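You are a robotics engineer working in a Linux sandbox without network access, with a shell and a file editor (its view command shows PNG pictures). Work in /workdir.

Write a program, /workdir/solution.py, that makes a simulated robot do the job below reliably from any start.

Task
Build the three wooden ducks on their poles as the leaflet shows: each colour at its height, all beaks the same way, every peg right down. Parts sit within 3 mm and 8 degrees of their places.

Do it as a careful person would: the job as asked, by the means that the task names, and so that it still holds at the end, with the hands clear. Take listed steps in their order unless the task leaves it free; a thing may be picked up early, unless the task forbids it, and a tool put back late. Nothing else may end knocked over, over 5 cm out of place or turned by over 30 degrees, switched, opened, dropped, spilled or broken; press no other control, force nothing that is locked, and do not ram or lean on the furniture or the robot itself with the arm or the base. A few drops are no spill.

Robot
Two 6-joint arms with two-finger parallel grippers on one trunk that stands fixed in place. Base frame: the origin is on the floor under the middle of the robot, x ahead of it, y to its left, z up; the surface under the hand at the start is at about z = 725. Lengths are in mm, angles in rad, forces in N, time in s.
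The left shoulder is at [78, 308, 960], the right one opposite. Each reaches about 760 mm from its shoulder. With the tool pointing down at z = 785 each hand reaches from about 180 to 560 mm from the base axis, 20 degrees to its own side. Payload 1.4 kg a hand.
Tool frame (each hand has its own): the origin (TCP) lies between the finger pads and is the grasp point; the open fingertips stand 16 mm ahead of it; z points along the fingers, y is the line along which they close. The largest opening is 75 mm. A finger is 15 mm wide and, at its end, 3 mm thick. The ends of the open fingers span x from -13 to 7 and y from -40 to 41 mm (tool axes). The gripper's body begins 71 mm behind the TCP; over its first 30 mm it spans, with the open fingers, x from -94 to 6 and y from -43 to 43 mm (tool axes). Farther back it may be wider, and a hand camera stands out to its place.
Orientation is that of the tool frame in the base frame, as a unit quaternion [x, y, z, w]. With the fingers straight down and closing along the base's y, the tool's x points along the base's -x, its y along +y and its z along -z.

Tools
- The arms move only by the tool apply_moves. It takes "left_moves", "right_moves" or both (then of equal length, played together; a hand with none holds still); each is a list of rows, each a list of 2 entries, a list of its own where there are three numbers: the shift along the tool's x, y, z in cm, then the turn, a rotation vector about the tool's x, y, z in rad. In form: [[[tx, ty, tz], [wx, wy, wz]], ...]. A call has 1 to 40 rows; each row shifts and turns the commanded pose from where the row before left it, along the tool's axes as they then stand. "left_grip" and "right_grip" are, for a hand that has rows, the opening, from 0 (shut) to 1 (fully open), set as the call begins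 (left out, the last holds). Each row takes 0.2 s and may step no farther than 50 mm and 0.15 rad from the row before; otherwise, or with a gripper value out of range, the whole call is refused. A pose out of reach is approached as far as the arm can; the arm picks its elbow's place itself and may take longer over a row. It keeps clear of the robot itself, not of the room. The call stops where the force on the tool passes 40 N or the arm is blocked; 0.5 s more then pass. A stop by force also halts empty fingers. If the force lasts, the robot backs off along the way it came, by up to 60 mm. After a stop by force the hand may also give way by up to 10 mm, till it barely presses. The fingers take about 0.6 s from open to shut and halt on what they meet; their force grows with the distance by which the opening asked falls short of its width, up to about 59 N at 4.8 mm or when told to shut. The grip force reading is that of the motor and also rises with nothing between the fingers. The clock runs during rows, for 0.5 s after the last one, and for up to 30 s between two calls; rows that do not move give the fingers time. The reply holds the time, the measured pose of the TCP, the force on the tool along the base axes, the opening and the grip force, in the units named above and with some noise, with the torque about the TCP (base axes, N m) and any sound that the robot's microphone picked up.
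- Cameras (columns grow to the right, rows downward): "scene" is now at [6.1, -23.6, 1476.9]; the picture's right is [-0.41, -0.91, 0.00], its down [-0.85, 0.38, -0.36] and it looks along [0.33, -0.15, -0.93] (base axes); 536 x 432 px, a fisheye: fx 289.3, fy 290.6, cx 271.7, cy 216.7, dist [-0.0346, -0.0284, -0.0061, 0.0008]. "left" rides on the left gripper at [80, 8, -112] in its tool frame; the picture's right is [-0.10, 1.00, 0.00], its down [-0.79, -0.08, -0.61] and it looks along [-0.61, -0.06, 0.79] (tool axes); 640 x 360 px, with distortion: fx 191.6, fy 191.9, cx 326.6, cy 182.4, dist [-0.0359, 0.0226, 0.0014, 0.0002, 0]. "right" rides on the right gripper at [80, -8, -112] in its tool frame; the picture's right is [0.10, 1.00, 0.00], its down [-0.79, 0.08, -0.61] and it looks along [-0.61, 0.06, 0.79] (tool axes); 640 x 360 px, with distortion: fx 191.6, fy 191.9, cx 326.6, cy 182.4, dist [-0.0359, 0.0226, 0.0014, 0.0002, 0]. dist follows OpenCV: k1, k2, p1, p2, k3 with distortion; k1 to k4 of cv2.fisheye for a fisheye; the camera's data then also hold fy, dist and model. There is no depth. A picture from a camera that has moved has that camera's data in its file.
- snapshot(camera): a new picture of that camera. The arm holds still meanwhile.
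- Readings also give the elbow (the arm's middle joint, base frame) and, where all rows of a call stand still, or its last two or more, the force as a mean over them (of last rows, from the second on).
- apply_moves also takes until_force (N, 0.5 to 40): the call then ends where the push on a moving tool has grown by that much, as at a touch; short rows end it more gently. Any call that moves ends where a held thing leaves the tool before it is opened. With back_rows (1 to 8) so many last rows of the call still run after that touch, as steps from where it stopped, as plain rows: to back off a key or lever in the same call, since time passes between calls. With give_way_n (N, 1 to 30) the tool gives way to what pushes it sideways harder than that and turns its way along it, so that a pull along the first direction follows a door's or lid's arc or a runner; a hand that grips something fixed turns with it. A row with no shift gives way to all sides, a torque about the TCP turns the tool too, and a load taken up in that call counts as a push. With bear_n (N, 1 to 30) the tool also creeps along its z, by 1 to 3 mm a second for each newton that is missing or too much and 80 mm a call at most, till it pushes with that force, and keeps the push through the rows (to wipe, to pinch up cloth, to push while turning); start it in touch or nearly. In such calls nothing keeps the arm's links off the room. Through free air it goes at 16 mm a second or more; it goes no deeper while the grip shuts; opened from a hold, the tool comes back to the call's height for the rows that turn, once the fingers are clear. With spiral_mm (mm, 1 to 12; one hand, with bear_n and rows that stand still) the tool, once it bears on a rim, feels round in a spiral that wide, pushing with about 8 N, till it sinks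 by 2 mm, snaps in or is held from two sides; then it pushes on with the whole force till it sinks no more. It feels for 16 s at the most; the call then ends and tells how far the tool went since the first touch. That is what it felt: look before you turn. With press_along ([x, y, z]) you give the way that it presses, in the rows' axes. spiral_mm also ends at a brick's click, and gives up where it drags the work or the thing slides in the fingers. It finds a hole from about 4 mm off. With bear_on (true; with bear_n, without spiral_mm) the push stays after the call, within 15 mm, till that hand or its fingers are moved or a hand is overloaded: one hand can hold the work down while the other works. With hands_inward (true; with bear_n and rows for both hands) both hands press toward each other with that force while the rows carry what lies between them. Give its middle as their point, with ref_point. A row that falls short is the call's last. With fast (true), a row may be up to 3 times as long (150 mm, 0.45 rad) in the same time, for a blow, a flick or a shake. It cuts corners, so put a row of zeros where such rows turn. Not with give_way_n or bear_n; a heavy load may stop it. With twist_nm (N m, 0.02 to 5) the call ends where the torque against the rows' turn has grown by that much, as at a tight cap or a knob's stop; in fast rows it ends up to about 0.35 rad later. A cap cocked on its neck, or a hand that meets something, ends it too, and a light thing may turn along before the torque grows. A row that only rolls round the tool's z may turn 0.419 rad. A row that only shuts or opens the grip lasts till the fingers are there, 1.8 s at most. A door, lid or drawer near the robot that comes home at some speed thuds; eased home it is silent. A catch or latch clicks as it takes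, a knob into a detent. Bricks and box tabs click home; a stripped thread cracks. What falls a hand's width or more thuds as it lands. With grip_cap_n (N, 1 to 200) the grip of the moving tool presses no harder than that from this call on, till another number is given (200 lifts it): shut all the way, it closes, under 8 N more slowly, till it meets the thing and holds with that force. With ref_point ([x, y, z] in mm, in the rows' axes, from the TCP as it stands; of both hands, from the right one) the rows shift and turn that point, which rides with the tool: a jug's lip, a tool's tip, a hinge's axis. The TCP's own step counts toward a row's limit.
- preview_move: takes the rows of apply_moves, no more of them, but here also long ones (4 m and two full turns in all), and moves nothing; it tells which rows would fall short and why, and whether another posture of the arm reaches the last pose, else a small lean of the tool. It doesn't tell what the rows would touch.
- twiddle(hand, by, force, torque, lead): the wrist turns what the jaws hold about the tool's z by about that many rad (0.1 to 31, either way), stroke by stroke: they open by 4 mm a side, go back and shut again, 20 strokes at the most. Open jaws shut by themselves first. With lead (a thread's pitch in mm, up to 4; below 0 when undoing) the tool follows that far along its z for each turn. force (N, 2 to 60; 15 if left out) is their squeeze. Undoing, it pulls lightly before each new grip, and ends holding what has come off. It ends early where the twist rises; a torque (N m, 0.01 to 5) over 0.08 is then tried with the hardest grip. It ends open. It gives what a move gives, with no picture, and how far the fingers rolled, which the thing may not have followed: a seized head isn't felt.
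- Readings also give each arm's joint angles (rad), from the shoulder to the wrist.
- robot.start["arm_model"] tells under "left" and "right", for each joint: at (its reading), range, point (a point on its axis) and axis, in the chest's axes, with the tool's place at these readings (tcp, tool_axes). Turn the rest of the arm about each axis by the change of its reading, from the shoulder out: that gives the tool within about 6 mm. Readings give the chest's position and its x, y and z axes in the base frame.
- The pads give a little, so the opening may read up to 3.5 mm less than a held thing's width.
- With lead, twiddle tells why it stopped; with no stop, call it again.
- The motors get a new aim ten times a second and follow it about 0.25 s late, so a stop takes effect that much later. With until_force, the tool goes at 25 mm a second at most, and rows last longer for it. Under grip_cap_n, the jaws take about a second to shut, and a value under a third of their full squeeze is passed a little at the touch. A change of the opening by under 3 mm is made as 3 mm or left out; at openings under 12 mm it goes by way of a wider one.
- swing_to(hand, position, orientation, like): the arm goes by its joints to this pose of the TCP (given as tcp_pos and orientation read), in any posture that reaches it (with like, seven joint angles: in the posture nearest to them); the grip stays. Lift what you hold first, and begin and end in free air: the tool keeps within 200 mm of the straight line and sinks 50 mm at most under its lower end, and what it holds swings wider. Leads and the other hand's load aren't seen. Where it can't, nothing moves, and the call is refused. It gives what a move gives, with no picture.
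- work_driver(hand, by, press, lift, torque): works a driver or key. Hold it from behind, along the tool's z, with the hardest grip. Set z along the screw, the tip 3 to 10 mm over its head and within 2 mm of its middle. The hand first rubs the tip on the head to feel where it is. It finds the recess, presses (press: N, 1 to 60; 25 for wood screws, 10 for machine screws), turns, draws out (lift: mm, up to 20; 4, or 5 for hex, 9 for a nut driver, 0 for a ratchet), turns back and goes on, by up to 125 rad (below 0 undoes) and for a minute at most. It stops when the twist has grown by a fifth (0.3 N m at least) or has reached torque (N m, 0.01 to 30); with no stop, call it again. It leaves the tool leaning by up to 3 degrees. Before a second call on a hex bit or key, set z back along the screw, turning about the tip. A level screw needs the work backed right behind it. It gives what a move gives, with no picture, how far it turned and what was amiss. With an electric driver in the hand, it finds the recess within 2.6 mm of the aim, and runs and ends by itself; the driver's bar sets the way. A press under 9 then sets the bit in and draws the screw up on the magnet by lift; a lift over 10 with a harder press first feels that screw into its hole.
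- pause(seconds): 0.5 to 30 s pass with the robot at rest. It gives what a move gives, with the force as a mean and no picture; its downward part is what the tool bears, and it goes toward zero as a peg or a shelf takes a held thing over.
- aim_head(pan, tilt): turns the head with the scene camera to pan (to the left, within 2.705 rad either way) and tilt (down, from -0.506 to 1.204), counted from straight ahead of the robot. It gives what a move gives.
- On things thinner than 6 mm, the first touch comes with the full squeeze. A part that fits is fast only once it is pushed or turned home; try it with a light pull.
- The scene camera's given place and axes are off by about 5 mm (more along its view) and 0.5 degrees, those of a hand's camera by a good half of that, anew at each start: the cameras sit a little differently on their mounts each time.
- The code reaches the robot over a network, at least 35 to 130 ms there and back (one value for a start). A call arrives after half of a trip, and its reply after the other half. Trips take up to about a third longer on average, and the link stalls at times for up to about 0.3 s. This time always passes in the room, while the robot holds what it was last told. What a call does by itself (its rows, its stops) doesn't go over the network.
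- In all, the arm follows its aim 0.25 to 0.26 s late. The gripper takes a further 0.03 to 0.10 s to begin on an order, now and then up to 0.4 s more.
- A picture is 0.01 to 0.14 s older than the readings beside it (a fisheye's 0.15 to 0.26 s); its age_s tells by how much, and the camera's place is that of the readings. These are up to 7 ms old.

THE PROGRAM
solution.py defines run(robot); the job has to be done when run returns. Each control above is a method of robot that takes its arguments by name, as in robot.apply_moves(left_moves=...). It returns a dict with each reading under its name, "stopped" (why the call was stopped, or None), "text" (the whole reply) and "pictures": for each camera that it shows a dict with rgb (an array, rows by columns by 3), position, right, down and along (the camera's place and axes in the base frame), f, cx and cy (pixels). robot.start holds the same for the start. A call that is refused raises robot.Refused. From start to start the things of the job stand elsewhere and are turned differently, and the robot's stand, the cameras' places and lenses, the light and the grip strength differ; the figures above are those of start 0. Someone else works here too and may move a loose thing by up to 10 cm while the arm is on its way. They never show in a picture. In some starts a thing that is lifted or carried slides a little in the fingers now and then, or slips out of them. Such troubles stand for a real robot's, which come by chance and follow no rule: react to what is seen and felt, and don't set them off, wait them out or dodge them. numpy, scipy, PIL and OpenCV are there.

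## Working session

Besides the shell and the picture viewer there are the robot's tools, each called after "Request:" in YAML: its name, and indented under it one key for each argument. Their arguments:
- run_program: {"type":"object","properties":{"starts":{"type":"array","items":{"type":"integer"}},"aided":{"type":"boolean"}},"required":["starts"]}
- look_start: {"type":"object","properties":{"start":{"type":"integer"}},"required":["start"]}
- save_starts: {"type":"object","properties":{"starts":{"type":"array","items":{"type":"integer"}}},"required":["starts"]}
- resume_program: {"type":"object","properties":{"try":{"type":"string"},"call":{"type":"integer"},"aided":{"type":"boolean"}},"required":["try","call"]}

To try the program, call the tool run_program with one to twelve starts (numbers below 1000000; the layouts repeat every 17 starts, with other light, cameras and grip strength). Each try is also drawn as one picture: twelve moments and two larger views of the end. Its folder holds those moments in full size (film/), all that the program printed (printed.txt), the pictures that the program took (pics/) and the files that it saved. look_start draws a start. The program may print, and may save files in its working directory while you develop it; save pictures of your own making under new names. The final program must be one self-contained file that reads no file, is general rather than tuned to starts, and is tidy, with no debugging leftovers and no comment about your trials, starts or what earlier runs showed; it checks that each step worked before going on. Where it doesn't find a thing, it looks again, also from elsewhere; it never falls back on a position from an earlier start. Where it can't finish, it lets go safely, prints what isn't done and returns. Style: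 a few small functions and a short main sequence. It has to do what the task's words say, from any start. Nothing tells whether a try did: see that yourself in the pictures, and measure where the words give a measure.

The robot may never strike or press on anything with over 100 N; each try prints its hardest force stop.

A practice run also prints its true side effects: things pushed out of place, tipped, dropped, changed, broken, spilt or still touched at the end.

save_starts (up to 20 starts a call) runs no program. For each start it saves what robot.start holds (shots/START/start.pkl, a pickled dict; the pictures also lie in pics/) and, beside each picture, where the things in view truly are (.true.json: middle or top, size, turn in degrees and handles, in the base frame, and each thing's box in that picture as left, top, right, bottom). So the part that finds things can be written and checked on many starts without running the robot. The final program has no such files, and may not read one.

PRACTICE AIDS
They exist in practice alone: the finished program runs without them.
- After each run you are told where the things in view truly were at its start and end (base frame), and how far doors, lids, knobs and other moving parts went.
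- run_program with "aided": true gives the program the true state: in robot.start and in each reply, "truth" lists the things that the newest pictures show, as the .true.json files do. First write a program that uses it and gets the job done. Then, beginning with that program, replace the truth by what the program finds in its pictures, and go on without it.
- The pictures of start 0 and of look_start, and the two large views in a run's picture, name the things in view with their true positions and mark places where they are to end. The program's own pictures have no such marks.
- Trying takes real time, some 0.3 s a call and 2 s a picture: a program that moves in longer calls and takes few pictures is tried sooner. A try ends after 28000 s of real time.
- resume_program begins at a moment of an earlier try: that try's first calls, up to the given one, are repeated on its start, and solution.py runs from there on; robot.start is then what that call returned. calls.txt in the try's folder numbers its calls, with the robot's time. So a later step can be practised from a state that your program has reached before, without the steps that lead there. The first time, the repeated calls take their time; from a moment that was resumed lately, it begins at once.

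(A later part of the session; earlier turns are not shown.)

Request:
run_program:
  starts: [102,103,104,105,106,107,108,109,110]
  aided: true

```text
start 102: the program ran to its end; ended at 1911 s after 774 calls; force stops 2, the hardest at 40 N; side effects: none; picture: runs/048_start102/film.png
truly, at the start (base frame, mm): short pole middle [400.0, -395.0, 783.0], turned -90.0 degrees; red duck body middle [428.0, 309.0, 746.0], turned 32.0 degrees; duck neck middle [346.0, -117.0, 753.0], turned 81.0 degrees; duck head middle [514.0, 310.0, 738.0], turned -55.0 degrees; long pole middle [400.0, -455.0, 813.0], turned -90.0 degrees; yellow duck body middle [510.0, 119.0, 750.0], turned -90.0 degrees; duck neck middle [370.0, -368.0, 762.0], turned -23.0 degrees; duck head middle [385.0, 39.0, 743.0], turned 131.0 degrees; middle pole middle [400.0, -335.0, 798.0], turned -90.0 degrees; blue duck body middle [375.0, 214.0, 750.0], turned 130.0 degrees; duck neck middle [410.0, -521.0, 762.0], turned -131.0 degrees; duck head middle [344.0, 109.0, 739.0], turned -152.0 degrees; walnut stand middle [510.0, -115.0, 749.0], turned -90.0 degrees; duck kit board middle [500.0, -115.0, 736.0], turned -90.0 degrees
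truly, at the end (base frame, mm): short pole middle [509.0, -19.0, 799.0], turned -91.0 degrees; red duck body middle [510.0, -25.0, 850.0], turned -91.0 degrees; duck neck middle [510.0, 1.0, 876.0], turned -1.0 degrees; duck head middle [372.0, 261.0, 743.0], turned -61.0 degrees; long pole middle [509.0, -115.0, 829.0], turned -90.0 degrees; yellow duck body middle [509.0, -121.0, 910.0], turned -90.0 degrees; duck neck middle [509.0, -95.0, 936.0], turned 0.0 degrees; duck head middle [508.0, -183.0, 933.0], turned -89.0 degrees; middle pole middle [508.0, -213.0, 814.0], turned -90.0 degrees; blue duck body middle [508.0, -219.0, 880.0], turned -89.0 degrees; duck neck middle [508.0, -193.0, 906.0], turned -89.0 degrees; duck head middle [511.0, 11.0, 903.0], turned -91.0 degrees
truly, parts that move: ginger sweet carton back flap turns from 0 (shut) to 108 (open) degrees: 106 at the start, 106 to 106 on the way, 106 at the end; ginger sweet carton left flap turns from 0 (shut) to 108 (open) degrees: 100 at the start, 100 to 100 on the way, 100 at the end
Trying again: the head does not go in
Trying again: the head or its seat is not where it should be
Trying again: the head or its seat is not where it should be
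Trying again: the right arm did not get there: it fell short
Trying again: the head has slid in the fingers
Trying again: the head has moved
Trying again: the right arm did not get there: it fell short
Trying again: the right arm did not get there: it fell short
Trying again: the right arm did not get there: it fell short
Trying again: the right arm did not get there: it fell short
Trying again: the right arm did not get there: it fell short
Trying again: the right arm did not get there: it fell short
Trying again: the right arm did not get there: it fell short
Trying again: the right arm did not get there: it fell short
Trying again: the right arm did not get there: it fell short
Trying again: the right arm did not get there: it fell short
Trying again: the right arm did not get there: it fell short
Not done: the head and what goes on it

start 103: the program ran to its end; ended at 1716 s after 709 calls; force stops 0; side effects: none; picture: runs/048_start103/film.png
truly, at the start (base frame, mm): short pole middle [500.0, -245.0, 783.0], turned -90.0 degrees; red duck body middle [463.0, 44.0, 750.0], turned -131.0 degrees; duck neck middle [474.0, -93.0, 762.0], turned -97.0 degrees; duck head middle [616.0, 323.0, 743.0], turned -15.0 degrees; long pole middle [500.0, -305.0, 813.0], turned -90.0 degrees; yellow duck body middle [558.0, 440.0, 750.0], turned -177.0 degrees; duck neck middle [467.0, -330.0, 762.0], turned -125.0 degrees; duck head middle [445.0, 453.0, 734.0], turned -104.0 degrees; middle pole middle [500.0, -185.0, 798.0], turned -90.0 degrees; blue duck body middle [489.0, 355.0, 750.0], turned 115.0 degrees; duck neck middle [652.0, -248.0, 762.0], turned -47.0 degrees; duck head middle [440.0, 145.0, 738.0], turned -27.0 degrees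; walnut stand middle [610.0, 35.0, 749.0], turned -90.0 degrees; duck kit board middle [600.0, 35.0, 736.0], turned -90.0 degrees
truly, at the end (base frame, mm): short pole middle [608.0, 131.0, 799.0], turned -89.0 degrees; red duck body middle [608.0, 125.0, 850.0], turned -89.0 degrees; duck neck middle [608.0, 151.0, 876.0], turned -89.0 degrees; duck head middle [608.0, 161.0, 903.0], turned -89.0 degrees; long pole middle [608.0, 34.0, 829.0], turned -89.0 degrees; yellow duck body middle [608.0, 28.0, 910.0], turned -89.0 degrees; duck neck middle [608.0, 54.0, 936.0], turned -90.0 degrees; duck head middle [608.0, 63.0, 963.0], turned -90.0 degrees; middle pole middle [609.0, -63.0, 814.0], turned -90.0 degrees; blue duck body middle [608.0, -69.0, 880.0], turned -90.0 degrees; duck neck middle [608.0, -43.0, 906.0], turned -90.0 degrees; duck head middle [609.0, -34.0, 933.0], turned -90.0 degrees
truly, parts that move: ginger sweet carton back flap turns from 0 (shut) to 108 (open) degrees: 106 at the start, 106 to 106 on the way, 106 at the end; ginger sweet carton left flap turns from 0 (shut) to 108 (open) degrees: 100 at the start, 100 to 100 on the way, 100 at the end
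Trying again: the blue body is not where it was

start 104: the program ran to its end; ended at 1861 s after 751 calls; force stops 0; side effects: none; picture: runs/048_start104/film.png
truly, at the start (base frame, mm): short pole middle [450.0, -245.0, 783.0], turned -90.0 degrees; red duck body middle [382.0, 79.0, 736.0], turned 90.0 degrees; duck neck middle [447.0, -114.0, 762.0], turned 158.0 degrees; duck head middle [456.0, 356.0, 743.0], turned -112.0 degrees; long pole middle [450.0, -305.0, 813.0], turned -90.0 degrees; yellow duck body middle [389.0, 218.0, 741.0], turned 96.0 degrees; duck neck middle [465.0, -361.0, 762.0], turned 18.0 degrees; duck head middle [387.0, 434.0, 738.0], turned 13.0 degrees; middle pole middle [450.0, -185.0, 798.0], turned -90.0 degrees; blue duck body middle [586.0, 286.0, 750.0], turned 3.0 degrees; duck neck middle [493.0, -212.0, 762.0], turned 146.0 degrees; duck head middle [395.0, 345.0, 734.0], turned -105.0 degrees; walnut stand middle [560.0, 35.0, 749.0], turned -90.0 degrees; duck kit board middle [550.0, 35.0, 736.0], turned -90.0 degrees
truly, at the end (base frame, mm): short pole middle [559.0, 131.0, 799.0], turned -88.0 degrees; red duck body middle [559.0, 125.0, 850.0], turned -87.0 degrees; duck neck middle [558.0, 151.0, 876.0], turned -177.0 degrees; duck head middle [557.0, 161.0, 903.0], turned -87.0 degrees; long pole middle [559.0, 34.0, 829.0], turned -90.0 degrees; yellow duck body middle [560.0, 28.0, 910.0], turned -90.0 degrees; duck neck middle [560.0, -43.0, 906.0], turned 179.0 degrees; duck head middle [560.0, -33.0, 933.0], turned -92.0 degrees; middle pole middle [560.0, -63.0, 814.0], turned -90.0 degrees; blue duck body middle [560.0, -69.0, 880.0], turned -90.0 degrees; duck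 neck middle [560.0, 54.0, 936.0], turned 179.0 degrees; duck head middle [560.0, 63.0, 963.0], turned -91.0 degrees
truly, parts that move: ginger sweet carton back flap turns from 0 (shut) to 108 (open) degrees: 106 at the start, 106 to 106 on the way, 106 at the end; ginger sweet carton left flap turns from 0 (shut) to 108 (open) degrees: 100 at the start, 100 to 100 on the way, 100 at the end; ginger sweet carton right flap turns from 0 (shut) to 108 (open) degrees: 98 at the start, 98 to 98 on the way, 98 at the end

start 105: the program ran to its end; ended at 2551 s after 906 calls; force stops 0; side effects: none; picture: runs/048_start105/film.png
truly, at the start (base frame, mm): short pole middle [450.0, -395.0, 783.0], turned -90.0 degrees; red duck body middle [403.0, -10.0, 750.0], turned -147.0 degrees; duck neck middle [399.0, -352.0, 753.0], turned 12.0 degrees; duck head middle [487.0, 177.0, 743.0], turned -158.0 degrees; long pole middle [450.0, -455.0, 813.0], turned -90.0 degrees; yellow duck body middle [590.0, 113.0, 750.0], turned 57.0 degrees; duck neck middle [540.0, -517.0, 762.0], turned 103.0 degrees; duck head middle [591.0, 256.0, 743.0], turned -159.0 degrees; middle pole middle [450.0, -335.0, 798.0], turned -90.0 degrees; blue duck body middle [479.0, 68.0, 750.0], turned -177.0 degrees; duck neck middle [577.0, -424.0, 741.0], turned 82.0 degrees; duck head middle [395.0, 272.0, 734.0], turned 94.0 degrees
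truly, at the end (base frame, mm): short pole middle [557.0, -19.0, 799.0], turned -90.0 degrees; red duck body middle [557.0, -25.0, 850.0], turned -91.0 degrees; duck neck middle [558.0, 1.0, 876.0], turned -1.0 degrees; duck head middle [487.0, 177.0, 743.0], turned -158.0 degrees; long pole middle [558.0, -116.0, 829.0], turned -89.0 degrees; yellow duck body middle [558.0, -122.0, 910.0], turned -89.0 degrees; duck neck middle [559.0, -192.0, 906.0], turned -177.0 degrees; duck head middle [591.0, 256.0, 743.0], turned -159.0 degrees; middle pole middle [559.0, -213.0, 814.0], turned -89.0 degrees; blue duck body middle [560.0, -219.0, 880.0], turned -87.0 degrees; duck neck middle [554.0, -118.0, 925.0], turned 161.0 degrees; duck head middle [395.0, 272.0, 734.0], turned 94.0 degrees
truly, parts that move: ginger sweet carton back flap turns from 0 (shut) to 108 (open) degrees: 106 at the start, 106 to 106 on the way, 106 at the end; ginger sweet carton left flap turns from 0 (shut) to 108 (open) degrees: 100 at the start, 100 to 100 on the way, 100 at the end
Trying again: the yellow body has slid in the fingers
Trying again: the neck cannot be brought to its place
Trying again: the neck is not where it was
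Trying again: no neck was found
Trying again: no neck was found
Trying again: no neck was found
Trying again: no neck was found
Not done: the neck and what goes on it
Not done: the head and what goes on it
Not done: the head and what goes on it

start 106: the program ran to its end; ended at 1737 s after 672 calls; force stops 0; side effects: none; picture: runs/048_start106/film.png
truly, at the start (base frame, mm): short pole middle [500.0, -395.0, 783.0], turned -90.0 degrees; red duck body middle [440.0, 196.0, 746.0], turned -179.0 degrees; duck neck middle [627.0, -285.0, 762.0], turned 23.0 degrees; duck head middle [576.0, 307.0, 739.0], turned 118.0 degrees; long pole middle [500.0, -455.0, 813.0], turned -90.0 degrees; yellow duck body middle [564.0, 87.0, 750.0], turned 68.0 degrees; duck neck middle [629.0, -378.0, 762.0], turned 32.0 degrees; duck head middle [495.0, 280.0, 743.0], turned -97.0 degrees; middle pole middle [500.0, -335.0, 798.0], turned -90.0 degrees; blue duck body middle [493.0, -117.0, 750.0], turned 106.0 degrees; duck neck middle [517.0, -510.0, 762.0], turned 61.0 degrees; duck head middle [632.0, 281.0, 743.0], turned -16.0 degrees; duck kit board middle [600.0, -115.0, 736.0], turned -90.0 degrees; walnut stand middle [610.0, -115.0, 749.0], turned -90.0 degrees
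truly, at the end (base frame, mm): short pole middle [608.0, -19.0, 799.0], turned -90.0 degrees; red duck body middle [607.0, -25.0, 850.0], turned -91.0 degrees; duck neck middle [608.0, -96.0, 936.0], turned -1.0 degrees; duck head middle [610.0, -183.0, 933.0], turned -90.0 degrees; long pole middle [608.0, -116.0, 829.0], turned -90.0 degrees; yellow duck body middle [608.0, -122.0, 910.0], turned -91.0 degrees; duck neck middle [608.0, 1.0, 876.0], turned 89.0 degrees; duck head middle [608.0, 11.0, 903.0], turned -91.0 degrees; middle pole middle [609.0, -213.0, 814.0], turned -90.0 degrees; blue duck body middle [609.0, -219.0, 880.0], turned -90.0 degrees; duck neck middle [610.0, -193.0, 906.0], turned 180.0 degrees; duck head middle [609.0, -86.0, 963.0], turned -91.0 degrees
truly, parts that move: ginger sweet carton back flap turns from 0 (shut) to 108 (open) degrees: 106 at the start, 106 to 106 on the way, 106 at the end; ginger sweet carton left flap turns from 0 (shut) to 108 (open) degrees: 100 at the start, 100 to 100 on the way, 100 at the end
Trying again: the red body has slid in the fingers

start 107: the program ran to its end; ended at 1498 s after 616 calls; force stops 0; side effects: none; picture: runs/048_start107/film.png
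truly, at the start (base frame, mm): short pole middle [350.0, -245.0, 783.0], turned -90.0 degrees; red duck body middle [474.0, 271.0, 750.0], turned -127.0 degrees; duck neck middle [293.0, -103.0, 753.0], turned 77.0 degrees; duck head middle [394.0, 413.0, 743.0], turned 144.0 degrees; long pole middle [350.0, -305.0, 813.0], turned -90.0 degrees; yellow duck body middle [338.0, 148.0, 750.0], turned -42.0 degrees; duck neck middle [315.0, -333.0, 762.0], turned -79.0 degrees; duck head middle [460.0, 439.0, 743.0], turned -160.0 degrees; middle pole middle [350.0, -185.0, 798.0], turned -90.0 degrees; blue duck body middle [323.0, 288.0, 750.0], turned 16.0 degrees; duck neck middle [478.0, -386.0, 753.0], turned -39.0 degrees; duck head middle [333.0, 429.0, 743.0], turned -81.0 degrees; walnut stand middle [460.0, 35.0, 749.0], turned -90.0 degrees; duck kit board middle [450.0, 35.0, 736.0], turned -90.0 degrees; wooden ducks leaflet middle [736.0, 337.0, 858.0], turned -89.0 degrees
truly, at the end (base frame, mm): short pole middle [460.0, 132.0, 799.0], turned 0.0 degrees; red duck body middle [460.0, 126.0, 850.0], turned -91.0 degrees; duck neck middle [460.0, 152.0, 876.0], turned 179.0 degrees; duck head middle [462.0, 64.0, 963.0], turned -93.0 degrees; long pole middle [460.0, 35.0, 829.0], turned -1.0 degrees; yellow duck body middle [460.0, 28.0, 910.0], turned -92.0 degrees; duck neck middle [461.0, 54.0, 936.0], turned -92.0 degrees; duck head middle [460.0, 161.0, 903.0], turned -92.0 degrees; middle pole middle [460.0, -62.0, 814.0], turned 0.0 degrees; blue duck body middle [460.0, -69.0, 880.0], turned -90.0 degrees; duck neck middle [461.0, -43.0, 906.0], turned 0.0 degrees; duck head middle [461.0, -33.0, 933.0], turned -90.0 degrees; ginger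 sweet carton left flap middle [574.0, -730.0, 941.0], turned to 100.0 degrees (shut 0.0, open 108.0)
truly, parts that move: ginger sweet carton left flap turns from 0 (shut) to 108 (open) degrees: 100 at the start, 100 to 100 on the way, 100 at the end; ginger sweet carton back flap turns from 0 (shut) to 108 (open) degrees: 106 at the start, 106 to 106 on the way, 106 at the end
Trying again: the head has moved
Trying again: the head has moved

start 108: the program ran to its end; ended at 1594 s after 621 calls; force stops 0; side effects: none; picture: runs/048_start108/film.png
truly, at the start (base frame, mm): short pole middle [400.0, -195.0, 783.0], turned -90.0 degrees; red duck body middle [387.0, 464.0, 750.0], turned 104.0 degrees; duck neck middle [397.0, -24.0, 762.0], turned 81.0 degrees; duck head middle [504.0, 416.0, 743.0], turned -97.0 degrees; long pole middle [400.0, -255.0, 813.0], turned -90.0 degrees; yellow duck body middle [519.0, 313.0, 750.0], turned 29.0 degrees; duck neck middle [327.0, -177.0, 732.0], turned -84.0 degrees; duck head middle [391.0, 267.0, 743.0], turned 23.0 degrees; middle pole middle [400.0, -135.0, 798.0], turned -90.0 degrees; blue duck body middle [338.0, 186.0, 746.0], turned -119.0 degrees; duck neck middle [479.0, -323.0, 762.0], turned 81.0 degrees; duck head middle [441.0, 508.0, 739.0], turned -76.0 degrees; walnut stand middle [510.0, 85.0, 749.0], turned -90.0 degrees; duck kit board middle [500.0, 85.0, 736.0], turned -90.0 degrees; ginger sweet carton left flap middle [624.0, -680.0, 941.0], turned to 100.0 degrees (shut 0.0, open 108.0); ginger sweet carton back flap middle [715.0, -546.0, 940.0], turned to 106.0 degrees (shut 0.0, open 108.0)
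truly, at the end (base frame, mm): short pole middle [508.0, 182.0, 799.0], turned -89.0 degrees; red duck body middle [508.0, 176.0, 850.0], turned -90.0 degrees; duck head middle [508.0, 211.0, 903.0], turned -88.0 degrees; long pole middle [509.0, 85.0, 829.0], turned 1.0 degrees; yellow duck body middle [509.0, 79.0, 910.0], turned -89.0 degrees; duck neck middle [509.0, 105.0, 936.0], turned -89.0 degrees; duck head middle [510.0, 17.0, 933.0], turned -90.0 degrees; middle pole middle [510.0, -12.0, 814.0], turned 1.0 degrees; blue duck body middle [511.0, -18.0, 880.0], turned -89.0 degrees; duck neck middle [510.0, 8.0, 906.0], turned -179.0 degrees; duck head middle [509.0, 114.0, 963.0], turned -89.0 degrees
truly, parts that move: ginger sweet carton left flap turns from 0 (shut) to 108 (open) degrees: 100 at the start, 100 to 100 on the way, 100 at the end; ginger sweet carton back flap turns from 0 (shut) to 108 (open) degrees: 106 at the start, 106 to 106 on the way, 106 at the end; ginger sweet carton right flap turns from 0 (shut) to 108 (open) degrees: 98 at the start, 98 to 98 on the way, 98 at the end
Trying again: the head has slid in the fingers

start 109: the program ran to its end; ended at 2045 s after 848 calls; force stops 0; side effects: none; picture: runs/048_start109/film.png
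truly, at the start (base frame, mm): short pole middle [450.0, -345.0, 783.0], turned -90.0 degrees; red duck body middle [421.0, 280.0, 750.0], turned -123.0 degrees; duck neck middle [377.0, -218.0, 732.0], turned -85.0 degrees; duck head middle [456.0, 110.0, 743.0], turned -107.0 degrees; long pole middle [450.0, -405.0, 813.0], turned -90.0 degrees; yellow duck body middle [560.0, 169.0, 750.0], turned -90.0 degrees; duck neck middle [554.0, -314.0, 762.0], turned -95.0 degrees; duck head middle [441.0, 193.0, 743.0], turned -150.0 degrees; middle pole middle [450.0, -285.0, 798.0], turned -90.0 degrees; blue duck body middle [413.0, 11.0, 750.0], turned 119.0 degrees; duck neck middle [546.0, -482.0, 753.0], turned 36.0 degrees; duck head middle [436.0, 361.0, 737.0], turned -138.0 degrees; duck kit board middle [550.0, -65.0, 736.0], turned -90.0 degrees; walnut stand middle [560.0, -65.0, 749.0], turned -90.0 degrees
truly, at the end (base frame, mm): short pole middle [559.0, 32.0, 799.0], turned -91.0 degrees; red duck body middle [559.0, 25.0, 850.0], turned -91.0 degrees; duck neck middle [559.0, -46.0, 936.0], turned -89.0 degrees; duck head middle [560.0, -133.0, 933.0], turned -90.0 degrees; long pole middle [559.0, -66.0, 829.0], turned -90.0 degrees; yellow duck body middle [559.0, -72.0, 910.0], turned -90.0 degrees; duck neck middle [560.0, -143.0, 906.0], turned -90.0 degrees; duck head middle [560.0, 61.0, 903.0], turned -92.0 degrees; middle pole middle [559.0, -163.0, 814.0], turned -90.0 degrees; blue duck body middle [559.0, -169.0, 880.0], turned -90.0 degrees; duck neck middle [560.0, 51.0, 876.0], turned 88.0 degrees; duck head middle [559.0, -37.0, 963.0], turned -89.0 degrees
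truly, parts that move: ginger sweet carton back flap turns from 0 (shut) to 108 (open) degrees: 106 at the start, 106 to 106 on the way, 106 at the end; ginger sweet carton left flap turns from 0 (shut) to 108 (open) degrees: 100 at the start, 100 to 100 on the way, 100 at the end
Trying again: the red body has moved
Trying again: the red body has moved
Trying again: the red body has moved
Trying again: the red body cannot be brought to its place
Trying again: the head has slid in the fingers, or its seat has moved

start 110: the program ran to its end; ended at 1295 s after 540 calls; force stops 0; side effects: none; picture: runs/048_start110/film.png
truly, at the start (base frame, mm): short pole middle [400.0, -295.0, 783.0], turned -90.0 degrees; red duck body middle [489.0, 284.0, 750.0], turned 175.0 degrees; duck neck middle [359.0, -34.0, 762.0], turned -19.0 degrees; duck head middle [342.0, 242.0, 734.0], turned -100.0 degrees; long pole middle [400.0, -355.0, 813.0], turned -90.0 degrees; yellow duck body middle [384.0, 67.0, 750.0], turned 0.0 degrees; duck neck middle [534.0, -357.0, 762.0], turned -134.0 degrees; duck head middle [359.0, 333.0, 743.0], turned -118.0 degrees; middle pole middle [400.0, -235.0, 798.0], turned -90.0 degrees; blue duck body middle [494.0, 222.0, 750.0], turned -15.0 degrees; duck neck middle [369.0, -432.0, 753.0], turned 27.0 degrees; duck head middle [388.0, 173.0, 743.0], turned 27.0 degrees; walnut stand middle [510.0, -15.0, 749.0], turned -90.0 degrees; duck kit board middle [500.0, -15.0, 736.0], turned -90.0 degrees
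truly, at the end (base frame, mm): short pole middle [510.0, 81.0, 799.0], turned -90.0 degrees; red duck body middle [510.0, 75.0, 850.0], turned -90.0 degrees; duck neck middle [510.0, 101.0, 876.0], turned 90.0 degrees; duck head middle [509.0, 14.0, 963.0], turned -87.0 degrees; long pole middle [510.0, -15.0, 829.0], turned -88.0 degrees; yellow duck body middle [510.0, -22.0, 910.0], turned -88.0 degrees; duck neck middle [511.0, -92.0, 906.0], turned -1.0 degrees; duck head middle [511.0, -83.0, 933.0], turned -91.0 degrees; middle pole middle [510.0, -112.0, 814.0], turned -91.0 degrees; blue duck body middle [510.0, -118.0, 880.0], turned -92.0 degrees; duck neck middle [509.0, 4.0, 936.0], turned 93.0 degrees; duck head middle [510.0, 111.0, 903.0], turned -90.0 degrees
truly, parts that move: ginger sweet carton back flap turns from 0 (shut) to 108 (open) degrees: 106 at the start, 106 to 106 on the way, 106 at the end; ginger sweet carton left flap turns from 0 (shut) to 108 (open) degrees: 100 at the start, 100 to 100 on the way, 100 at the end
Trying again: the blue body has slid in the fingers, or its seat has moved
```

```bash
cd /workdir; cat lg.sh; n=$(grep -n "PICK head" runs/048_start102/log.txt | tail -3 | head -1 | cut -d: -f1); grep -n "PICK\|MISHAP\|^TO\|STOP\|LOST\|found\|TEXT\|DEV" runs/048_start102/log.txt | tail -60 | cut -c1-220
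```

```text
#!/bin/bash
# lg.sh run [grep -v pattern]
grep -v "${2:-shot\|width\|grasp}" /workdir/runs/$1/log.txt | sed 's/  */ /g; s/\[ /[/g' | cut -c1-${3:-125}
564:TEXT 726 stops so far: 2, the hardest at 40 N
568:MISHAP the head has moved call 727
569:TEXT 728 stops so far: 2, the hardest at 40 N
570:TEXT 729 stops so far: 2, the hardest at 40 N
571:PICK head right cost 0.7 level 0 skew 0.00 at [ 9.1   6.2  15.91] z [ 0.68  0.34 -0.65] call 729
572:TEXT 730 stops so far: 2, the hardest at 40 N
573:DEV right [  9.37  -3.14  66.64  34.6  -63.97  45.02]
575:TEXT 732 right hand out of reach, approached as far as the arm can: row 3 (row 3: the arm would meet the robot's body; short by 14.0 mm and 0.0 rad)
576:TEXT 732 stops so far: 2, the hardest at 40 N
577:MISHAP the right arm did not get there: it fell short call 732
578:TEXT 733 stops so far: 2, the hardest at 40 N
579:TEXT 734 stops so far: 2, the hardest at 40 N
580:TEXT 735 stops so far: 2, the hardest at 40 N
581:TEXT 736 right hand out of reach, approached as far as the arm can: row 1 (row 1: the arm would meet the robot's body; short by 5.0 mm and 0.017 rad)
582:TEXT 736 stops so far: 2, the hardest at 40 N
583:MISHAP the right arm did not get there: it fell short call 736
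584:TEXT 737 stops so far: 2, the hardest at 40 N
585:TEXT 738 stops so far: 2, the hardest at 40 N
586:TEXT 739 stops so far: 2, the hardest at 40 N
587:TEXT 740 right hand out of reach, approached as far as the arm can: row 1 (row 1: the arm would meet the robot's body; short by 6.0 mm and 0.017 rad)
588:TEXT 740 stops so far: 2, the hardest at 40 N
589:MISHAP the right arm did not get there: it fell short call 740
590:TEXT 741 stops so far: 2, the hardest at 40 N
591:TEXT 742 stops so far: 2, the hardest at 40 N
592:TEXT 743 stops so far: 2, the hardest at 40 N
593:TEXT 744 right hand out of reach, approached as far as the arm can: row 1 (row 1: the arm would meet the robot's body; short by 7.0 mm and 0.017 rad)
594:TEXT 744 stops so far: 2, the hardest at 40 N
595:MISHAP the right arm did not get there: it fell short call 744
596:TEXT 745 stops so far: 2, the hardest at 40 N
597:TEXT 746 stops so far: 2, the hardest at 40 N
598:TEXT 747 right hand out of reach, approached as far as the arm can: row 1 (row 1: the arm would meet the robot's body; short by 11.0 mm and 0.0 rad)
599:TEXT 747 stops so far: 2, the hardest at 40 N
600:MISHAP the right arm did not get there: it fell short call 747
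601:TEXT 748 stops so far: 2, the hardest at 40 N
602:TEXT 749 stops so far: 2, the hardest at 40 N
603:TEXT 750 right hand out of reach, approached as far as the arm can: row 1 (row 1: the arm would meet the robot's body; short by 12.0 mm and 0.0 rad)
604:TEXT 750 stops so far: 2, the hardest at 40 N
605:MISHAP the right arm did not get there: it fell short call 750
606:TEXT 751 stops so far: 2, the hardest at 40 N
607:TEXT 752 right hand out of reach, approached as far as the arm can: row 1 (row 1: the arm would meet the robot's body; short by 11.0 mm and 0.0 rad)
608:TEXT 752 stops so far: 2, the hardest at 40 N
609:MISHAP the right arm did not get there: it fell short call 752
610:TEXT 753 stops so far: 2, the hardest at 40 N
611:TEXT 754 right hand out of reach, approached as far as the arm can: row 1 (row 1: the arm would meet the robot's body; short by 10.0 mm and 0.0 rad)
612:TEXT 754 stops so far: 2, the hardest at 40 N
613:MISHAP the right arm did not get there: it fell short call 754
614:TEXT 755 stops so far: 2, the hardest at 40 N
615:TEXT 756 right hand out of reach, approached as far as the arm can: row 1 (row 1: the arm would meet the robot's body; short by 10.0 mm and 0.0 rad)
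616:TEXT 756 stops so far: 2, the hardest at 40 N
617:MISHAP the right arm did not get there: it fell short call 756
618:TEXT 757 stops so far: 2, the hardest at 40 N
619:TEXT 758 right hand out of reach, approached as far as the arm can: row 1 (row 1: the arm would meet the robot's body; short by 11.0 mm and 0.0 rad)
620:TEXT 758 stops so far: 2, the hardest at 40 N
621:MISHAP the right arm did not get there: it fell short call 758
622:TEXT 759 stops so far: 2, the hardest at 40 N
623:TEXT 760 right hand out of reach, approached as far as the arm can: row 1 (row 1: the arm would meet the robot's body; short by 11.0 mm and 0.0 rad)
624:TEXT 760 stops so far: 2, the hardest at 40 N
625:MISHAP the right arm did not get there: it fell short call 760
626:TEXT 761 stops so far: 2, the hardest at 40 N
627:TEXT 762 stops so far: 2, the hardest at 40 N
```

```bash
cd /workdir && grep -n "PICK\|MISHAP\|^TO\|STOP\|LOST\|found\|TEXT\|DEV" runs/048_start105/log.txt | tail -22 | cut -c1-220
```

```text
401:  LOST neck
406:  found neck 0.61 [395.87 239.69 740.26] -0.05
407:PICK neck left cost 2.3 level 0 skew 0.00 at [ -3.19 -11.91  26.75] z [ 0.11  0.46 -0.88] call 584
410:MISHAP the neck is not where it was call 586
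419:  LOST neck
425:  found neck 0.45 [ 395.8  -165.98  739.19] 0.01
435:  LOST neck
464:MISHAP no neck was found call 676
470:  found neck 0.47 [ 366.37 -413.2   735.15] 0.16
475:  LOST neck
498:DEV right [  4.76 -27.8   43.05 -24.25   8.75 -14.38]
505:MISHAP no neck was found call 753
510:DEV right [ -0.51 -25.73  40.68 -20.93   9.98  -3.7 ]
521:DEV right [  4.65 -30.05  43.08 -23.21  10.42  -6.51]
526:DEV right [ 10.45 -22.49  43.31 -14.18  10.98   5.92]
539:DEV right [  3.87 -37.55  52.2  -23.16   8.73   6.18]
544:MISHAP no neck was found call 824
550:  found neck 0.49 [ 308.4  -126.65  753.29] 1.00
559:  LOST neck
573:DEV left [  2.07 -35.88  44.76  -8.56   6.15   1.33]
585:DEV right [ 10.75 -29.15  41.57  -3.33   4.94   7.17]
590:MISHAP no neck was found call 905
```

```bash
cd /workdir && grep -v "stops so far" runs/048_start102/log.txt | sed 's/  */ /g; s/\[ /[/g' | cut -c1-190 | awk '/PICK head/{c++} c>=3' | head -120
```

```text
PICK head right cost 4.1 level 2 skew 0.00 at [-1.75 0. 20.45] z [-0.03 0.18 -0.98] call 505
 shot 220 r [2.2 -2. 0.6] felt 1.00 stand 0.95 head 0.93 t 0.4
 shot 221 r [0.1 -0.2 0.2] felt 0.99 stand 0.82 head 0.90 t 0.3
 again stand 0.66 -> 0.70 76 -> 79
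 shot 222 r [-0.1 -0.2 0.5] felt 0.98 stand 0.66 head 0.72 t 0.7
 grasp miss [1.71 0.82 -1.78 -0.15 0.01 0.13]
 shot 223 r [0.1 -0. 0. ] felt 1.00 stand 0.74 head 0.85 t 0.3
 grasp miss [0.04 -0.25 -0.25 -0.11 -0.11 0.3 ]
 width 17.3 17.8
 shot 224 r [-0. -0. 0.] felt 1.00 stand 0.76 head 0.87 t 0.3
TO 3 cost 3.9 [381.29 -26.43 736. ] z [0.12 -0.1 -0.99] call 517
DEV right [-14.54 -13.29 -37.96 43.24 -16.56 -1.23]
 shot 225 r [1.3 -1.1 -0.4] felt 0.96 stand 0.93 head 0.95 t 0.4
 shot 226 r [0.4 -0.4 0.1] felt 1.00 stand 0.98 head 0.89 t 0.3
 shot 227 r [-0.2 0.5 0.2] felt 1.00 stand 0.95 head 0.86 t 0.2
 lowest 734.6370032973061
 shot 228 r [1.5 -1.9 -1.1] felt 1.00 stand 0.79 head 0.92 t 0.4
 shot 229 r [-0.9 1.2 -1.2] felt 0.95 stand 0.83 head 0.92 t 0.8
PICK head right cost 2.4 level 0 skew 0.00 at [-6.49 0. 18.24] z [0.5 -0.42 -0.76] call 529
 shot 230 r [1.9 -0.5 -1. ] felt 1.00 stand 0.91 head 0.97 t 0.3
 shot 231 r [-1.1 1.6 -0.1] felt 0.98 stand 0.74 head 0.94 t 0.3
 again stand 0.58 -> 0.56 61 -> 59
 shot 232 r [0.2 0.3 0.4] felt 0.99 stand 0.58 head 0.97 t 0.6
 grasp miss [0.5 1.72 -0.39 -0.06 -0.21 -0.33]
 width 17.3 17.8
 again stand 0.59 -> 0.60 64 -> 65
 shot 233 r [-0. 0.1 -0.1] felt 0.98 stand 0.59 head 1.00 t 0.4
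TO 0 cost 2.3 [506.52 -194.73 928.99] z [0. 0.65 -0.76] call 539
DEV right [-4.9 10.12 -40.2 33.8 14.46 -7.38]
 lookout [-181.61 121.49 49.91] own [-9.31 -16.36 162.45]
 shot 234 lr [1.5 0.9 2.5] [1.2 -2.2 -1.5] felt 0.99 stand 0.98 middle p nan blue bod 0.83 head 0.73 neck 0.82 t 0.4
 drift [-0.75 -1.64 -5.1 ]
 shot 236 lr [-0.1 0. 0. ] [0.1 -0.7 0.2] felt 0.99 stand 1.00 middle p nan blue bod 0.77 head 0.81 neck 0.86 t 0.7
 hover 7 [4.51 0.84 7.48] [3.41 -1.57 0. ] [-0.77 0.11 0.01]
 lean [2.11 -1.16 0.7 ]
 stir [4.34 -0.4 2.3 ]
 stir [2.74 -1.05 3.39]
 stir [2.23 -2.09 2.84]
 again felt 0.67 -> 0.99 166 -> 215
 shot 238 lr [-2.2 -0.2 -3.9] [0.4 0.5 -0.7] felt 0.99 stand 1.00 middle p nan blue bod 0.86 head 0.84 neck 0.75 t 1.5
 seat [2.57 -0.36 1.56] [-1.2 0.02 -0.36]
 hover 7 [7.78 0.18 11.45] [6.1 -3.5 0. ] [-1.82 0.11 0.2 ]
 lean [4.29 -1.68 -0.08]
 stir [7.91 -1.43 1.72]
 stir [5.84 -1.67 3.5 ]
 stir [5.9 -2.83 5.75]
 again felt 0.64 -> 0.99 163 -> 216
 shot 240 lr [-1.1 -0.4 -2.1] [0.9 -1.7 0.8] felt 0.99 stand 0.97 middle p nan blue bod 0.89 head 0.77 neck 0.78 t 1.8
 seat [6.04 -3.26 6.23] [-1.78 2.28 1.63]
 hover 7 [9.54 0.81 10.41] [8.01 -2.54 0. ] [-1.71 -0.05 1.11]
 lean [7.05 -2.93 0.83]
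 stir [8.93 -1.6 2.32]
 stir [7.04 -1.61 5.4 ]
 stir [7.66 -1.87 6.7 ]
 again neck 0.65 -> 0.68 65 -> 64
 shot 242 lr [0. -0.2 -0.1] [-0.2 0. -0.3] felt 0.99 stand 0.95 middle p nan blue bod 0.84 head 0.77 neck 0.65 t 1.6
 seat [7.46 -0.7 6.17] [-1.51 -1.35 0.62]
 hover 7 [11.45 0.35 8.82] [10.16 -2.49 0. ] [-2. 0.51 9.49]
 lean [8.94 -0.87 1.85]
 stir [8.88 -1.55 3.16]
 stir [10.81 -1.96 9.76]
 stir [10.3 -3.57 4.74]
 shot 244 lr [-0.2 -0.4 -0.1] [0.5 -1.3 0.4] felt 0.81 stand 0.98 middle p nan blue bod 0.85 head 0.75 neck 0.71 t 0.8
 seat [10.72 -3.25 3.66] [-1.55 1.25 8.33]
 hover 7 [7.22 0.66 9.03] [5.9 -2.25 0. ] [-1.36 0.24 -8.04]
 lean [6.72 -1.67 1.19]
 stir [7.64 -1.33 2.72]
 stir [6.27 -0.93 3.89]
 stir [6.29 -1.71 6.28]
 again felt 0.66 -> 1.00 168 -> 221
 shot 246 lr [0. -0.4 -2.7] [-1. 0.7 0.2] felt 1.00 stand 0.95 middle p nan blue bod 0.81 head 0.77 neck 0.78 t 1.4
 seat [4.9 -0.13 6.34] [-1.67 2.86 -8.86]
 hover 7 [10.34 0.47 11.98] [8.58 -3.39 0. ] [-2.12 -0.02 0.33]
 lean [8.23 -2.6 1.73]
 stir [8.82 -1.51 3.26]
 stir [7.99 -2.32 5.96]
 stir [8.18 -2.41 5.94]
 shot 248 lr [-0. -0. -0.] [0.7 -0.3 -0.4] felt 1.00 stand 0.97 middle p nan blue bod 0.86 head 0.78 neck 0.71 t 0.8
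 seat [8.64 -1.62 4.92] [-1.99 0.59 0.96]
MISHAP the head does not go in call 638
TO 0 cost 3.3 [506.28 -194.81 928.3 ] z [0.02 0.66 -0.75] call 639
DEV right [-3.93 40.57 -103.02 54.88 -9.06 -11.72]
 lookout [-156.15 137.91 32.36] own [-9.29 -18.21 161.74]
 again head 0.43 -> 0.44 64 -> 64
 again neck 0.07 -> 0.02 5 -> 2
 again blue body 0.36 -> 0.32 50 -> 43
 shot 250 lr [0.8 0.7 -0.3] [0.2 -0.6 -0.4] felt 0.99 stand 0.92 middle p nan blue bod 0.36 head 0.43 neck 0.07 t 2.2
MISHAP the head or its seat is not where it should be call 645
DEV right [-16.56 74.26 -93.56 51.44 -18.97 -2.31]
 shot 252 r [-0.8 -1.6 -1.1] felt 0.99 stand 0.96 neck 0.95 t 0.4
DEV right [-17.4 72.23 -102.79 50.25 -15.41 -17.22]
 shot 253 r [-0.5 1.7 -1.1] felt 0.98 stand 0.84 neck 0.78 t 0.5
TO 0 cost 5.0 [506.72 -194.89 928.26] z [0.01 0.66 -0.75] call 651
DEV right [-3.32 38.85 -88.94 48.78 16.45 -2.13]
 lookout [-170.22 123.66 35.39] own [-8.74 -18.14 161.81]
 again head 0.57 -> 0.44 75 -> 69
 again neck 0.14 -> 0.16 12 -> 11
 again blue body 0.45 -> 0.49 73 -> 81
 shot 254 lr [1.2 1.4 -0.3] [0.6 -0.4 -0.7] felt 0.74 stand 0.99 middle p nan blue bod 0.45 head 0.57 neck 0.14 t 3.5
MISHAP the head or its seat is not where it should be call 655
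DEV right [-16.66 76.45 -103.7 50.43 -10.81 -0.51]
 shot 256 r [-0.2 -0.1 -0.1] felt 0.99 stand 0.70 neck 0.94 t 0.5
DEV right [-18.36 59.71 -131.8 73.37 -16.15 -14.87]
 again stand 0.64 -> 0.66 37 -> 39
 shot 257 r [-1.4 0.3 -0.6] felt 1.00 stand 0.64 neck 0.86 t 1.0
TO 0 cost 6.4 [506.35 -195.05 928.29] z [0.02 0.67 -0.74] call 661
TEXT 662 right hand out of reach, approached as far as the arm can: row 1 (row 1: the arm can't take that pose from this posture; short by 4.0 mm and 0.0 rad)
MISHAP the right arm did not get there: it fell short call 662
STOP swing_to stopped (right hand): the force on the tool passed its limit at 40 N (the readings are from after the stop); the commanded pose is now the measured one
TEXT 664 stopped (right hand): the force on the tool passed its limit at 40 N (the readings are from after the stop); the commanded pose is now the measured one
STOP swing_to stopped (right hand): the force on the tool passed its limit at 40 N (the readings are from after the stop); the commanded pose is now the measured one
TEXT 665 stopped (right hand): the force on the tool passed its limit at 40 N (the readings are from after the stop); the commanded pose is now the measured one
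TO 0 cost 7.9 [506.48 -194.71 928.3 ] z [0.02 0.67 -0.74] call 665
DEV right [-6.83 18.57 24.36 20.81 52.62 -4.49]
 lookout [-211.04 41.15 25.82] own [-8.86 -20.03 161.59]
 shot 258 lr [0.2 -0.6 8.2] [0.4 -0.3 -0.4] felt 0.88 stand 0.98 middle p 0.97 blue bod 0.88 head 0.68 neck 0.72 t 1.1
 drift [-0.82 -1.61 -4.82]
 again neck 0.23 -> 0.50 29 -> 37
 again blue body 0.33 -> 0.94 51 -> 187
 shot 260 lr [0. 0.2 0.1] [0.6 0.8 1.8] felt 0.89 stand 0.90 middle p 0.94 blue bod 0.94 head 0.79 neck 0.78 t 2.8
```

```bash
cd /workdir && sed -n '318,424p' runs/048_start105/log.txt | sed 's/  */ /g; s/\[ /[/g' | cut -c1-150
```

```text
 shot 190 rl [0. 0. -0.] [0.7 1.3 0.9] felt 0.90 stand 0.99 long pol 0.81 yellow b 0.69 neck 0.65 t 2.8
 again neck 0.52 -> 0.63 83 -> 88
 again yellow body 0.64 -> 0.71 198 -> 223
 shot 192 rl [-0. -0. 0.] [0.9 1.6 0.8] felt 0.93 stand 0.97 long pol 0.83 yellow b 0.64 neck 0.52 t 2.9
 again neck 0.50 -> 0.66 80 -> 110
 again yellow body 0.49 -> 0.72 146 -> 211
 shot 194 rl [-0. -0. -0.] [0.4 0.6 0.6] felt 0.98 stand 0.99 long pol 0.89 yellow b 0.72 neck 0.65 t 3.2
 again neck 0.64 -> 0.64 109 -> 110
 again yellow body 0.62 -> 0.76 191 -> 220
 shot 196 rl [-0. -0. 0.] [0.2 0.3 0.2] felt 0.95 stand 0.98 long pol 0.84 yellow b 0.76 neck 0.63 t 3.5
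 again neck 0.61 -> 0.62 106 -> 105
 shot 198 rl [-0. 0. 0.] [-0.5 -0.1 -0.2] felt 0.95 stand 0.98 long pol 0.84 yellow b 0.72 neck 0.61 t 2.5
 hover 7 [0.53 -1.12 3.63] [-0.22 -0.26 0. ] [-0.28 -0.12 -0.45]
 lean [-2.07 -0.08 -4.7 ]
 pressed [2.86 -3.46 -4.76]
 again neck 0.55 -> 0.55 77 -> 85
 again yellow body 0.65 -> 0.77 179 -> 221
 shot 200 rl [-0. -0. -0.] [0.2 0.1 1.2] felt 0.99 stand 0.98 long pol 0.68 yellow b 0.77 neck 0.57 t 2.8
 seat [2.65 -3.78 -3.49] [-1.93 -1.91 2.01]
 pressed [3.52 -4.06 -4.55]
 again neck 0.62 -> 0.58 94 -> 77
 again long pole 0.35 -> 0.47 67 -> 95
 shot 202 rl [-0. -0. 0.] [0.4 0.1 0.4] felt 0.95 stand 0.98 long pol 0.47 yellow b 0.76 neck 0.62 t 3.0
 seat [3.47 -5.41 -2.86] [-1.6 1.73 0.68]
 pressed [1.88 -3.01 -5.65]
 again neck 0.62 -> 0.62 92 -> 94
 again yellow body 0.56 -> 0.73 154 -> 192
 again long pole 0.56 -> 0.58 96 -> 103
 shot 204 rl [-0. 0. -0.] [0.4 0.5 0.5] felt 0.92 stand 0.99 long pol 0.56 yellow b 0.73 neck 0.62 t 3.5
 seat [3.56 0.12 -4.27] [-1.79 -0.98 -0.69]
 again neck 0.20 -> 0.41 40 -> 69
 shot 206 rl [-0. 0. 0.] [-0.6 -0.2 -0.2] felt 0.92 neck 0.41 t 1.4
 after 0.41 [0.01 -0.11 1.37 1.77 -0.04 1.47]
 shot 208 l [3.4 0.2 2.6] felt 1.00 stand 0.73 neck 0.85 t 0.5
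 shot 209 l [1.4 0. 0.9] felt 0.99 stand 0.97 neck 0.89 t 0.4
 again neck 0.13 -> 0.11 9 -> 8
 shot 210 r [1.8 -2.5 -0.6] felt 0.99 stand 0.95 neck 0.13 t 1.6
 again neck 0.23 -> 0.30 18 -> 24
 shot 211 r [1.2 -1.4 0.4] felt 0.99 stand 0.93 neck 0.23 t 1.2
 LOST neck
 shot 212 r [-0.5 0.7 -0.2] felt 1.00 stand 0.77 t 0.6
 shot 213 r [0.6 -0.9 -0.1] felt 0.97 stand 0.84 t 0.7
 shot 214 r [0.7 -1. -0.2] felt 1.00 stand 0.94 t 0.5
 shot 215 l [2.3 -0.2 3.3] felt 1.00 stand 0.87 t 0.4
 shot 216 r [0.6 0.3 -0.8] felt 0.99 stand 0.88 t 0.6
 shot 217 l [2.3 0.5 2.5] felt 0.99 stand 0.90 t 0.4
 shot 218 l [1.5 -0.1 2.5] felt 1.00 stand 0.87 t 0.4
 shot 219 l [0.3 -2.2 1.6] felt 0.98 stand 0.91 t 0.4
 shot 220 l [2.7 1.3 1.6] felt 1.00 stand 0.92 t 0.5
 shot 221 l [1.5 -1.9 1.3] felt 1.00 stand 0.86 t 0.5
 shot 222 r [0.5 -0.1 1.3] felt 1.00 stand 0.91 t 0.6
 shot 223 r [0.2 -0.4 0.2] felt 0.99 stand 0.90 t 0.6
 shot 224 r [0.8 1.6 -0.2] felt 0.98 stand 0.84 t 0.5
 shot 225 r [0.6 -0. 0.8] felt 1.00 stand 0.96 t 0.6
 shot 226 r [1.1 -0.8 -0.2] felt 0.99 stand 0.88 t 0.5
 shot 227 r [0.3 0.8 -0.5] felt 0.98 stand 0.87 t 0.5
 shot 228 r [0.9 -0.8 -0.1] felt 0.98 stand 0.90 t 0.4
 shot 229 r [-0.9 1.8 -0.6] felt 1.00 stand 0.92 t 0.5
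 shot 230 l [1.7 1.2 1.6] felt 1.00 t 0.3
 shot 231 r [0.5 2. -1.2] felt 1.00 stand 0.95 t 0.5
 shot 232 l [1.8 0.5 2.3] felt 0.99 stand 0.92 t 0.7
 shot 233 l [1.5 0.8 1.8] felt 1.00 stand 0.94 t 0.4
 shot 234 l [-0.7 -3. -0.2] felt 0.95 stand 0.93 t 0.3
 shot 235 l [2.2 1. 2.3] felt 0.96 stand 0.82 t 0.6
 shot 236 l [2.5 0.7 2.3] felt 0.98 stand 0.93 t 0.7
 shot 237 r [0.1 0.2 0.5] felt 1.00 stand 0.89 t 0.7
 shot 238 r [0.7 -0.5 -0.3] felt 0.97 stand 0.90 t 0.7
 shot 239 r [0.2 1.7 -0.6] felt 1.00 stand 0.94 t 0.8
 shot 240 r [-0.2 0.3 0.9] felt 1.00 stand 0.94 t 0.6
 shot 241 r [0.7 1.2 -0.6] felt 0.96 stand 0.87 t 0.4
DEV right [-1.12 -25.48 43.17 -30.08 -4.42 -13.6 ]
 shot 242 r [0.5 -0.7 -0. ] felt 1.00 stand 0.90 t 0.6
 shot 243 r [0.3 -0.7 -0.1] felt 1.00 stand 0.81 t 0.6
 shot 244 r [-0.4 0.2 -0. ] felt 0.99 stand 0.77 t 0.6
 found neck 0.42 [686.97 -183.7 741.58] -0.06
MISHAP the neck cannot be brought to its place call 566
 shot 245 r [1. -0.7 -0.4] felt 0.99 stand 0.84 neck nan t 0.6
 again neck 0.11 -> 0.22 16 -> 35
 shot 246 r [0.9 1.8 -0.5] felt 0.99 stand 0.91 neck 0.11 t 1.2
 again neck 0.09 -> 0.29 3 -> 6
 shot 247 r [1.2 0.4 -1.2] felt 0.98 stand 0.84 neck 0.09 t 1.2
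 again neck 0.30 -> 0.42 24 -> 38
 shot 248 r [-0.6 0.5 0.3] felt 1.00 stand 0.94 neck 0.42 t 1.5
 LOST neck
 shot 249 r [0.6 -1.2 0.3] felt 1.00 stand 0.93 t 0.6
 shot 250 r [0.1 -0.8 -0.8] felt 1.00 stand 0.83 t 0.5
 shot 251 l [2.4 0.4 2.2] felt 0.98 stand 0.91 t 0.4
 shot 252 l [1. -0.7 1.7] felt 0.99 stand 0.85 t 0.4
 found neck 0.61 [395.87 239.69 740.26] -0.05
PICK neck left cost 2.3 level 0 skew 0.00 at [-3.19 -11.91 26.75] z [0.11 0.46 -0.88] call 584
 again neck 0.22 -> 0.27 31 -> 32
 shot 253 l [2.4 -2. 1.4] felt 1.00 stand 0.85 neck 0.22 t 0.6
MISHAP the neck is not where it was call 586
 again neck 0.24 -> 0.42 29 -> 46
 shot 254 l [0.8 -1.8 1.5] felt 1.00 neck 0.42 t 0.9
 again neck 0.33 -> 0.34 29 -> 33
 shot 255 l [1.2 -2.3 1.7] felt 0.96 neck 0.33 t 0.5
 again neck 0.12 -> 0.41 11 -> 40
 shot 256 l [0.7 -2.5 0.4] felt 0.99 stand 0.89 neck 0.41 t 1.5
 again neck 0.32 -> 0.25 39 -> 39
 shot 257 l [1.3 1. 1.8] felt 0.96 stand 0.87 neck 0.32 t 1.2
 LOST neck
 shot 258 l [0.2 -2. 0.5] felt 0.99 stand 0.90 t 0.3
 shot 259 l [1.5 0.2 0.9] felt 0.99 t 0.4
 shot 260 l [0.2 -1.5 0.7] felt 0.98 stand 0.93 t 0.6
 shot 261 l [2.8 0.6 1.9] felt 0.88 stand 0.98 t 0.4
 shot 262 l [0.5 -1. 1.4] felt 1.00 stand 0.95 t 0.4
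```

```bash
cd /workdir && cat ov.py tr.py; sed -n '296,318p' runs/048_start105/log.txt | sed 's/  */ /g; s/\[ /[/g' | cut -c1-150
```

```text
import sys,cv2,glob,numpy as np
from plot import tile
# ov.py run idxs scale [x0 y0 x1 y1 cols] (coordinates in the original picture)
d=glob.glob(f'/workdir/runs/{sys.argv[1]}')[0];sc=float(sys.argv[3])/2
b=[2*int(v) for v in sys.argv[4:8]] if len(sys.argv)>7 else [0,0,1280,864];ims=[]
for i in sys.argv[2].split(','):
    im=cv2.resize(cv2.imread(f'{d}/o{int(i):03d}.jpg')[b[1]:b[3],b[0]:b[2]],None,fx=sc,fy=sc,interpolation=cv2.INTER_AREA if sc<1 else cv2.INTER_CUBIC);cv2.putText(im,i,(5,22),0,.7,(0,255,255),2);ims.append(im)
tile(ims,min(len(ims),int(sys.argv[8]) if len(sys.argv)>8 else 2))
# tr.py run first last name: truth and belief of a kind of part
from lib import *
d=f'/workdir/runs/{sys.argv[1]}';R={r['i']:r for r in pickle.load(open(d+'/rec.pkl','rb'))};name=sys.argv[4]
def shape(n): return STAND if n=='stand' else RACK if n=='rack' else BODY if 'body' in n else KINDS[n].shape
for k in range(0,40):
    c=[t['centre'] for t in load(sys.argv[1],k)['truth'] or [] if 'board' in t['name']]
    if c: S0=np.array([c[0][0],c[0][1],734]);break
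last=None
for i in range(int(sys.argv[2]),int(sys.argv[3])+1):
    if i not in R: continue
    r=R[i];M=shift(S0)@inverse(r['felt'])
    tr=[t for t in load(sys.argv[1],i)['truth'] or [] if name in t['name'].replace('duck ','')]
    s='T '+' '.join('%s y%d t%d'%(np.array(t['centre'],int),t['yaw'],t['tilt']) for t in tr)+' B '+' '.join('%s y%d t%d s%.1f'%(apply(M@q,shape(n).centre).round().astype(int),(np.degrees(heading(M@q))+360)%360-180,np.degrees(np.arccos(q[2,2].clip(-1,1))),sc if sc is not None else -1) for n,q,pa,sc in r['things'] if n==name and sc==sc)
    print(i,s.replace('  ',' ').replace('  ',' '))
 shot 176 r [1. 2.6 1.9] felt 1.00 stand 0.90 neck 0.73 t 0.5
 shot 177 r [1.6 -1.6 0.5] felt 0.98 stand 0.91 neck 0.74 t 0.6
 shot 178 r [0.2 -0.2 0.1] felt 0.98 stand 0.92 neck 0.71 t 0.5
 lowest 734.3619167413958
 shot 179 r [1.1 2.2 -0.1] felt 0.98 stand 0.77 neck 0.83 t 0.5
 shot 180 r [-0.4 0. 0.2] felt 1.00 stand 0.92 neck 0.81 t 0.5
PICK neck left cost 1.7 level 0 skew 0.00 at [3.19 -11.91 26.75] z [0.41 0.13 -0.9 ] call 427
 shot 181 l [3.2 0.1 4.4] felt 0.99 stand 0.93 neck 0.85 t 0.7
 shot 182 l [-1.1 -1.6 1.1] felt 0.99 stand 0.80 neck 0.78 t 0.5
 shot 183 l [0.5 -0. 0.7] felt 0.99 stand 0.70 neck 0.74 t 0.4
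 grasp miss [-1.86 -0.97 -0.77 0.11 -0.13 0.16]
 shot 184 l [-0. 0.1 0.3] felt 0.99 stand 0.69 neck 0.85 t 0.3
 grasp miss [0.61 -0.74 -0.08 0.22 -0.03 0.12]
 width 12.6 14
 shot 185 l [-0. -0.3 0.2] felt 0.99 stand 0.84 neck 0.86 t 0.5
TO 1 cost 1.0 [554.33 -94.31 922.93] z [0.24 -0.87 -0.43] call 440
 lookout [-179.91 -70.35 28.54] own [-33.36 147.94 14.61]
 shot 186 rl [-0.2 -1.2 0.4] [2.3 4. 2.8] felt 0.93 stand 0.91 long pol 0.95 yellow b 0.75 neck 0.74 t 1.1
 drift [-1.78 2.04 -8.61]
 shot 188 rl [-0.1 0. -0.1] [0.7 1.3 1.1] felt 0.92 stand 0.96 long pol 0.94 yellow b 0.70 neck 0.78 t 1.2
 again neck 0.46 -> 0.67 68 -> 107
 again yellow body 0.44 -> 0.69 125 -> 209
 shot 190 rl [0. 0. -0.] [0.7 1.3 0.9] felt 0.90 stand 0.99 long pol 0.81 yellow b 0.69 neck 0.65 t 2.8
```

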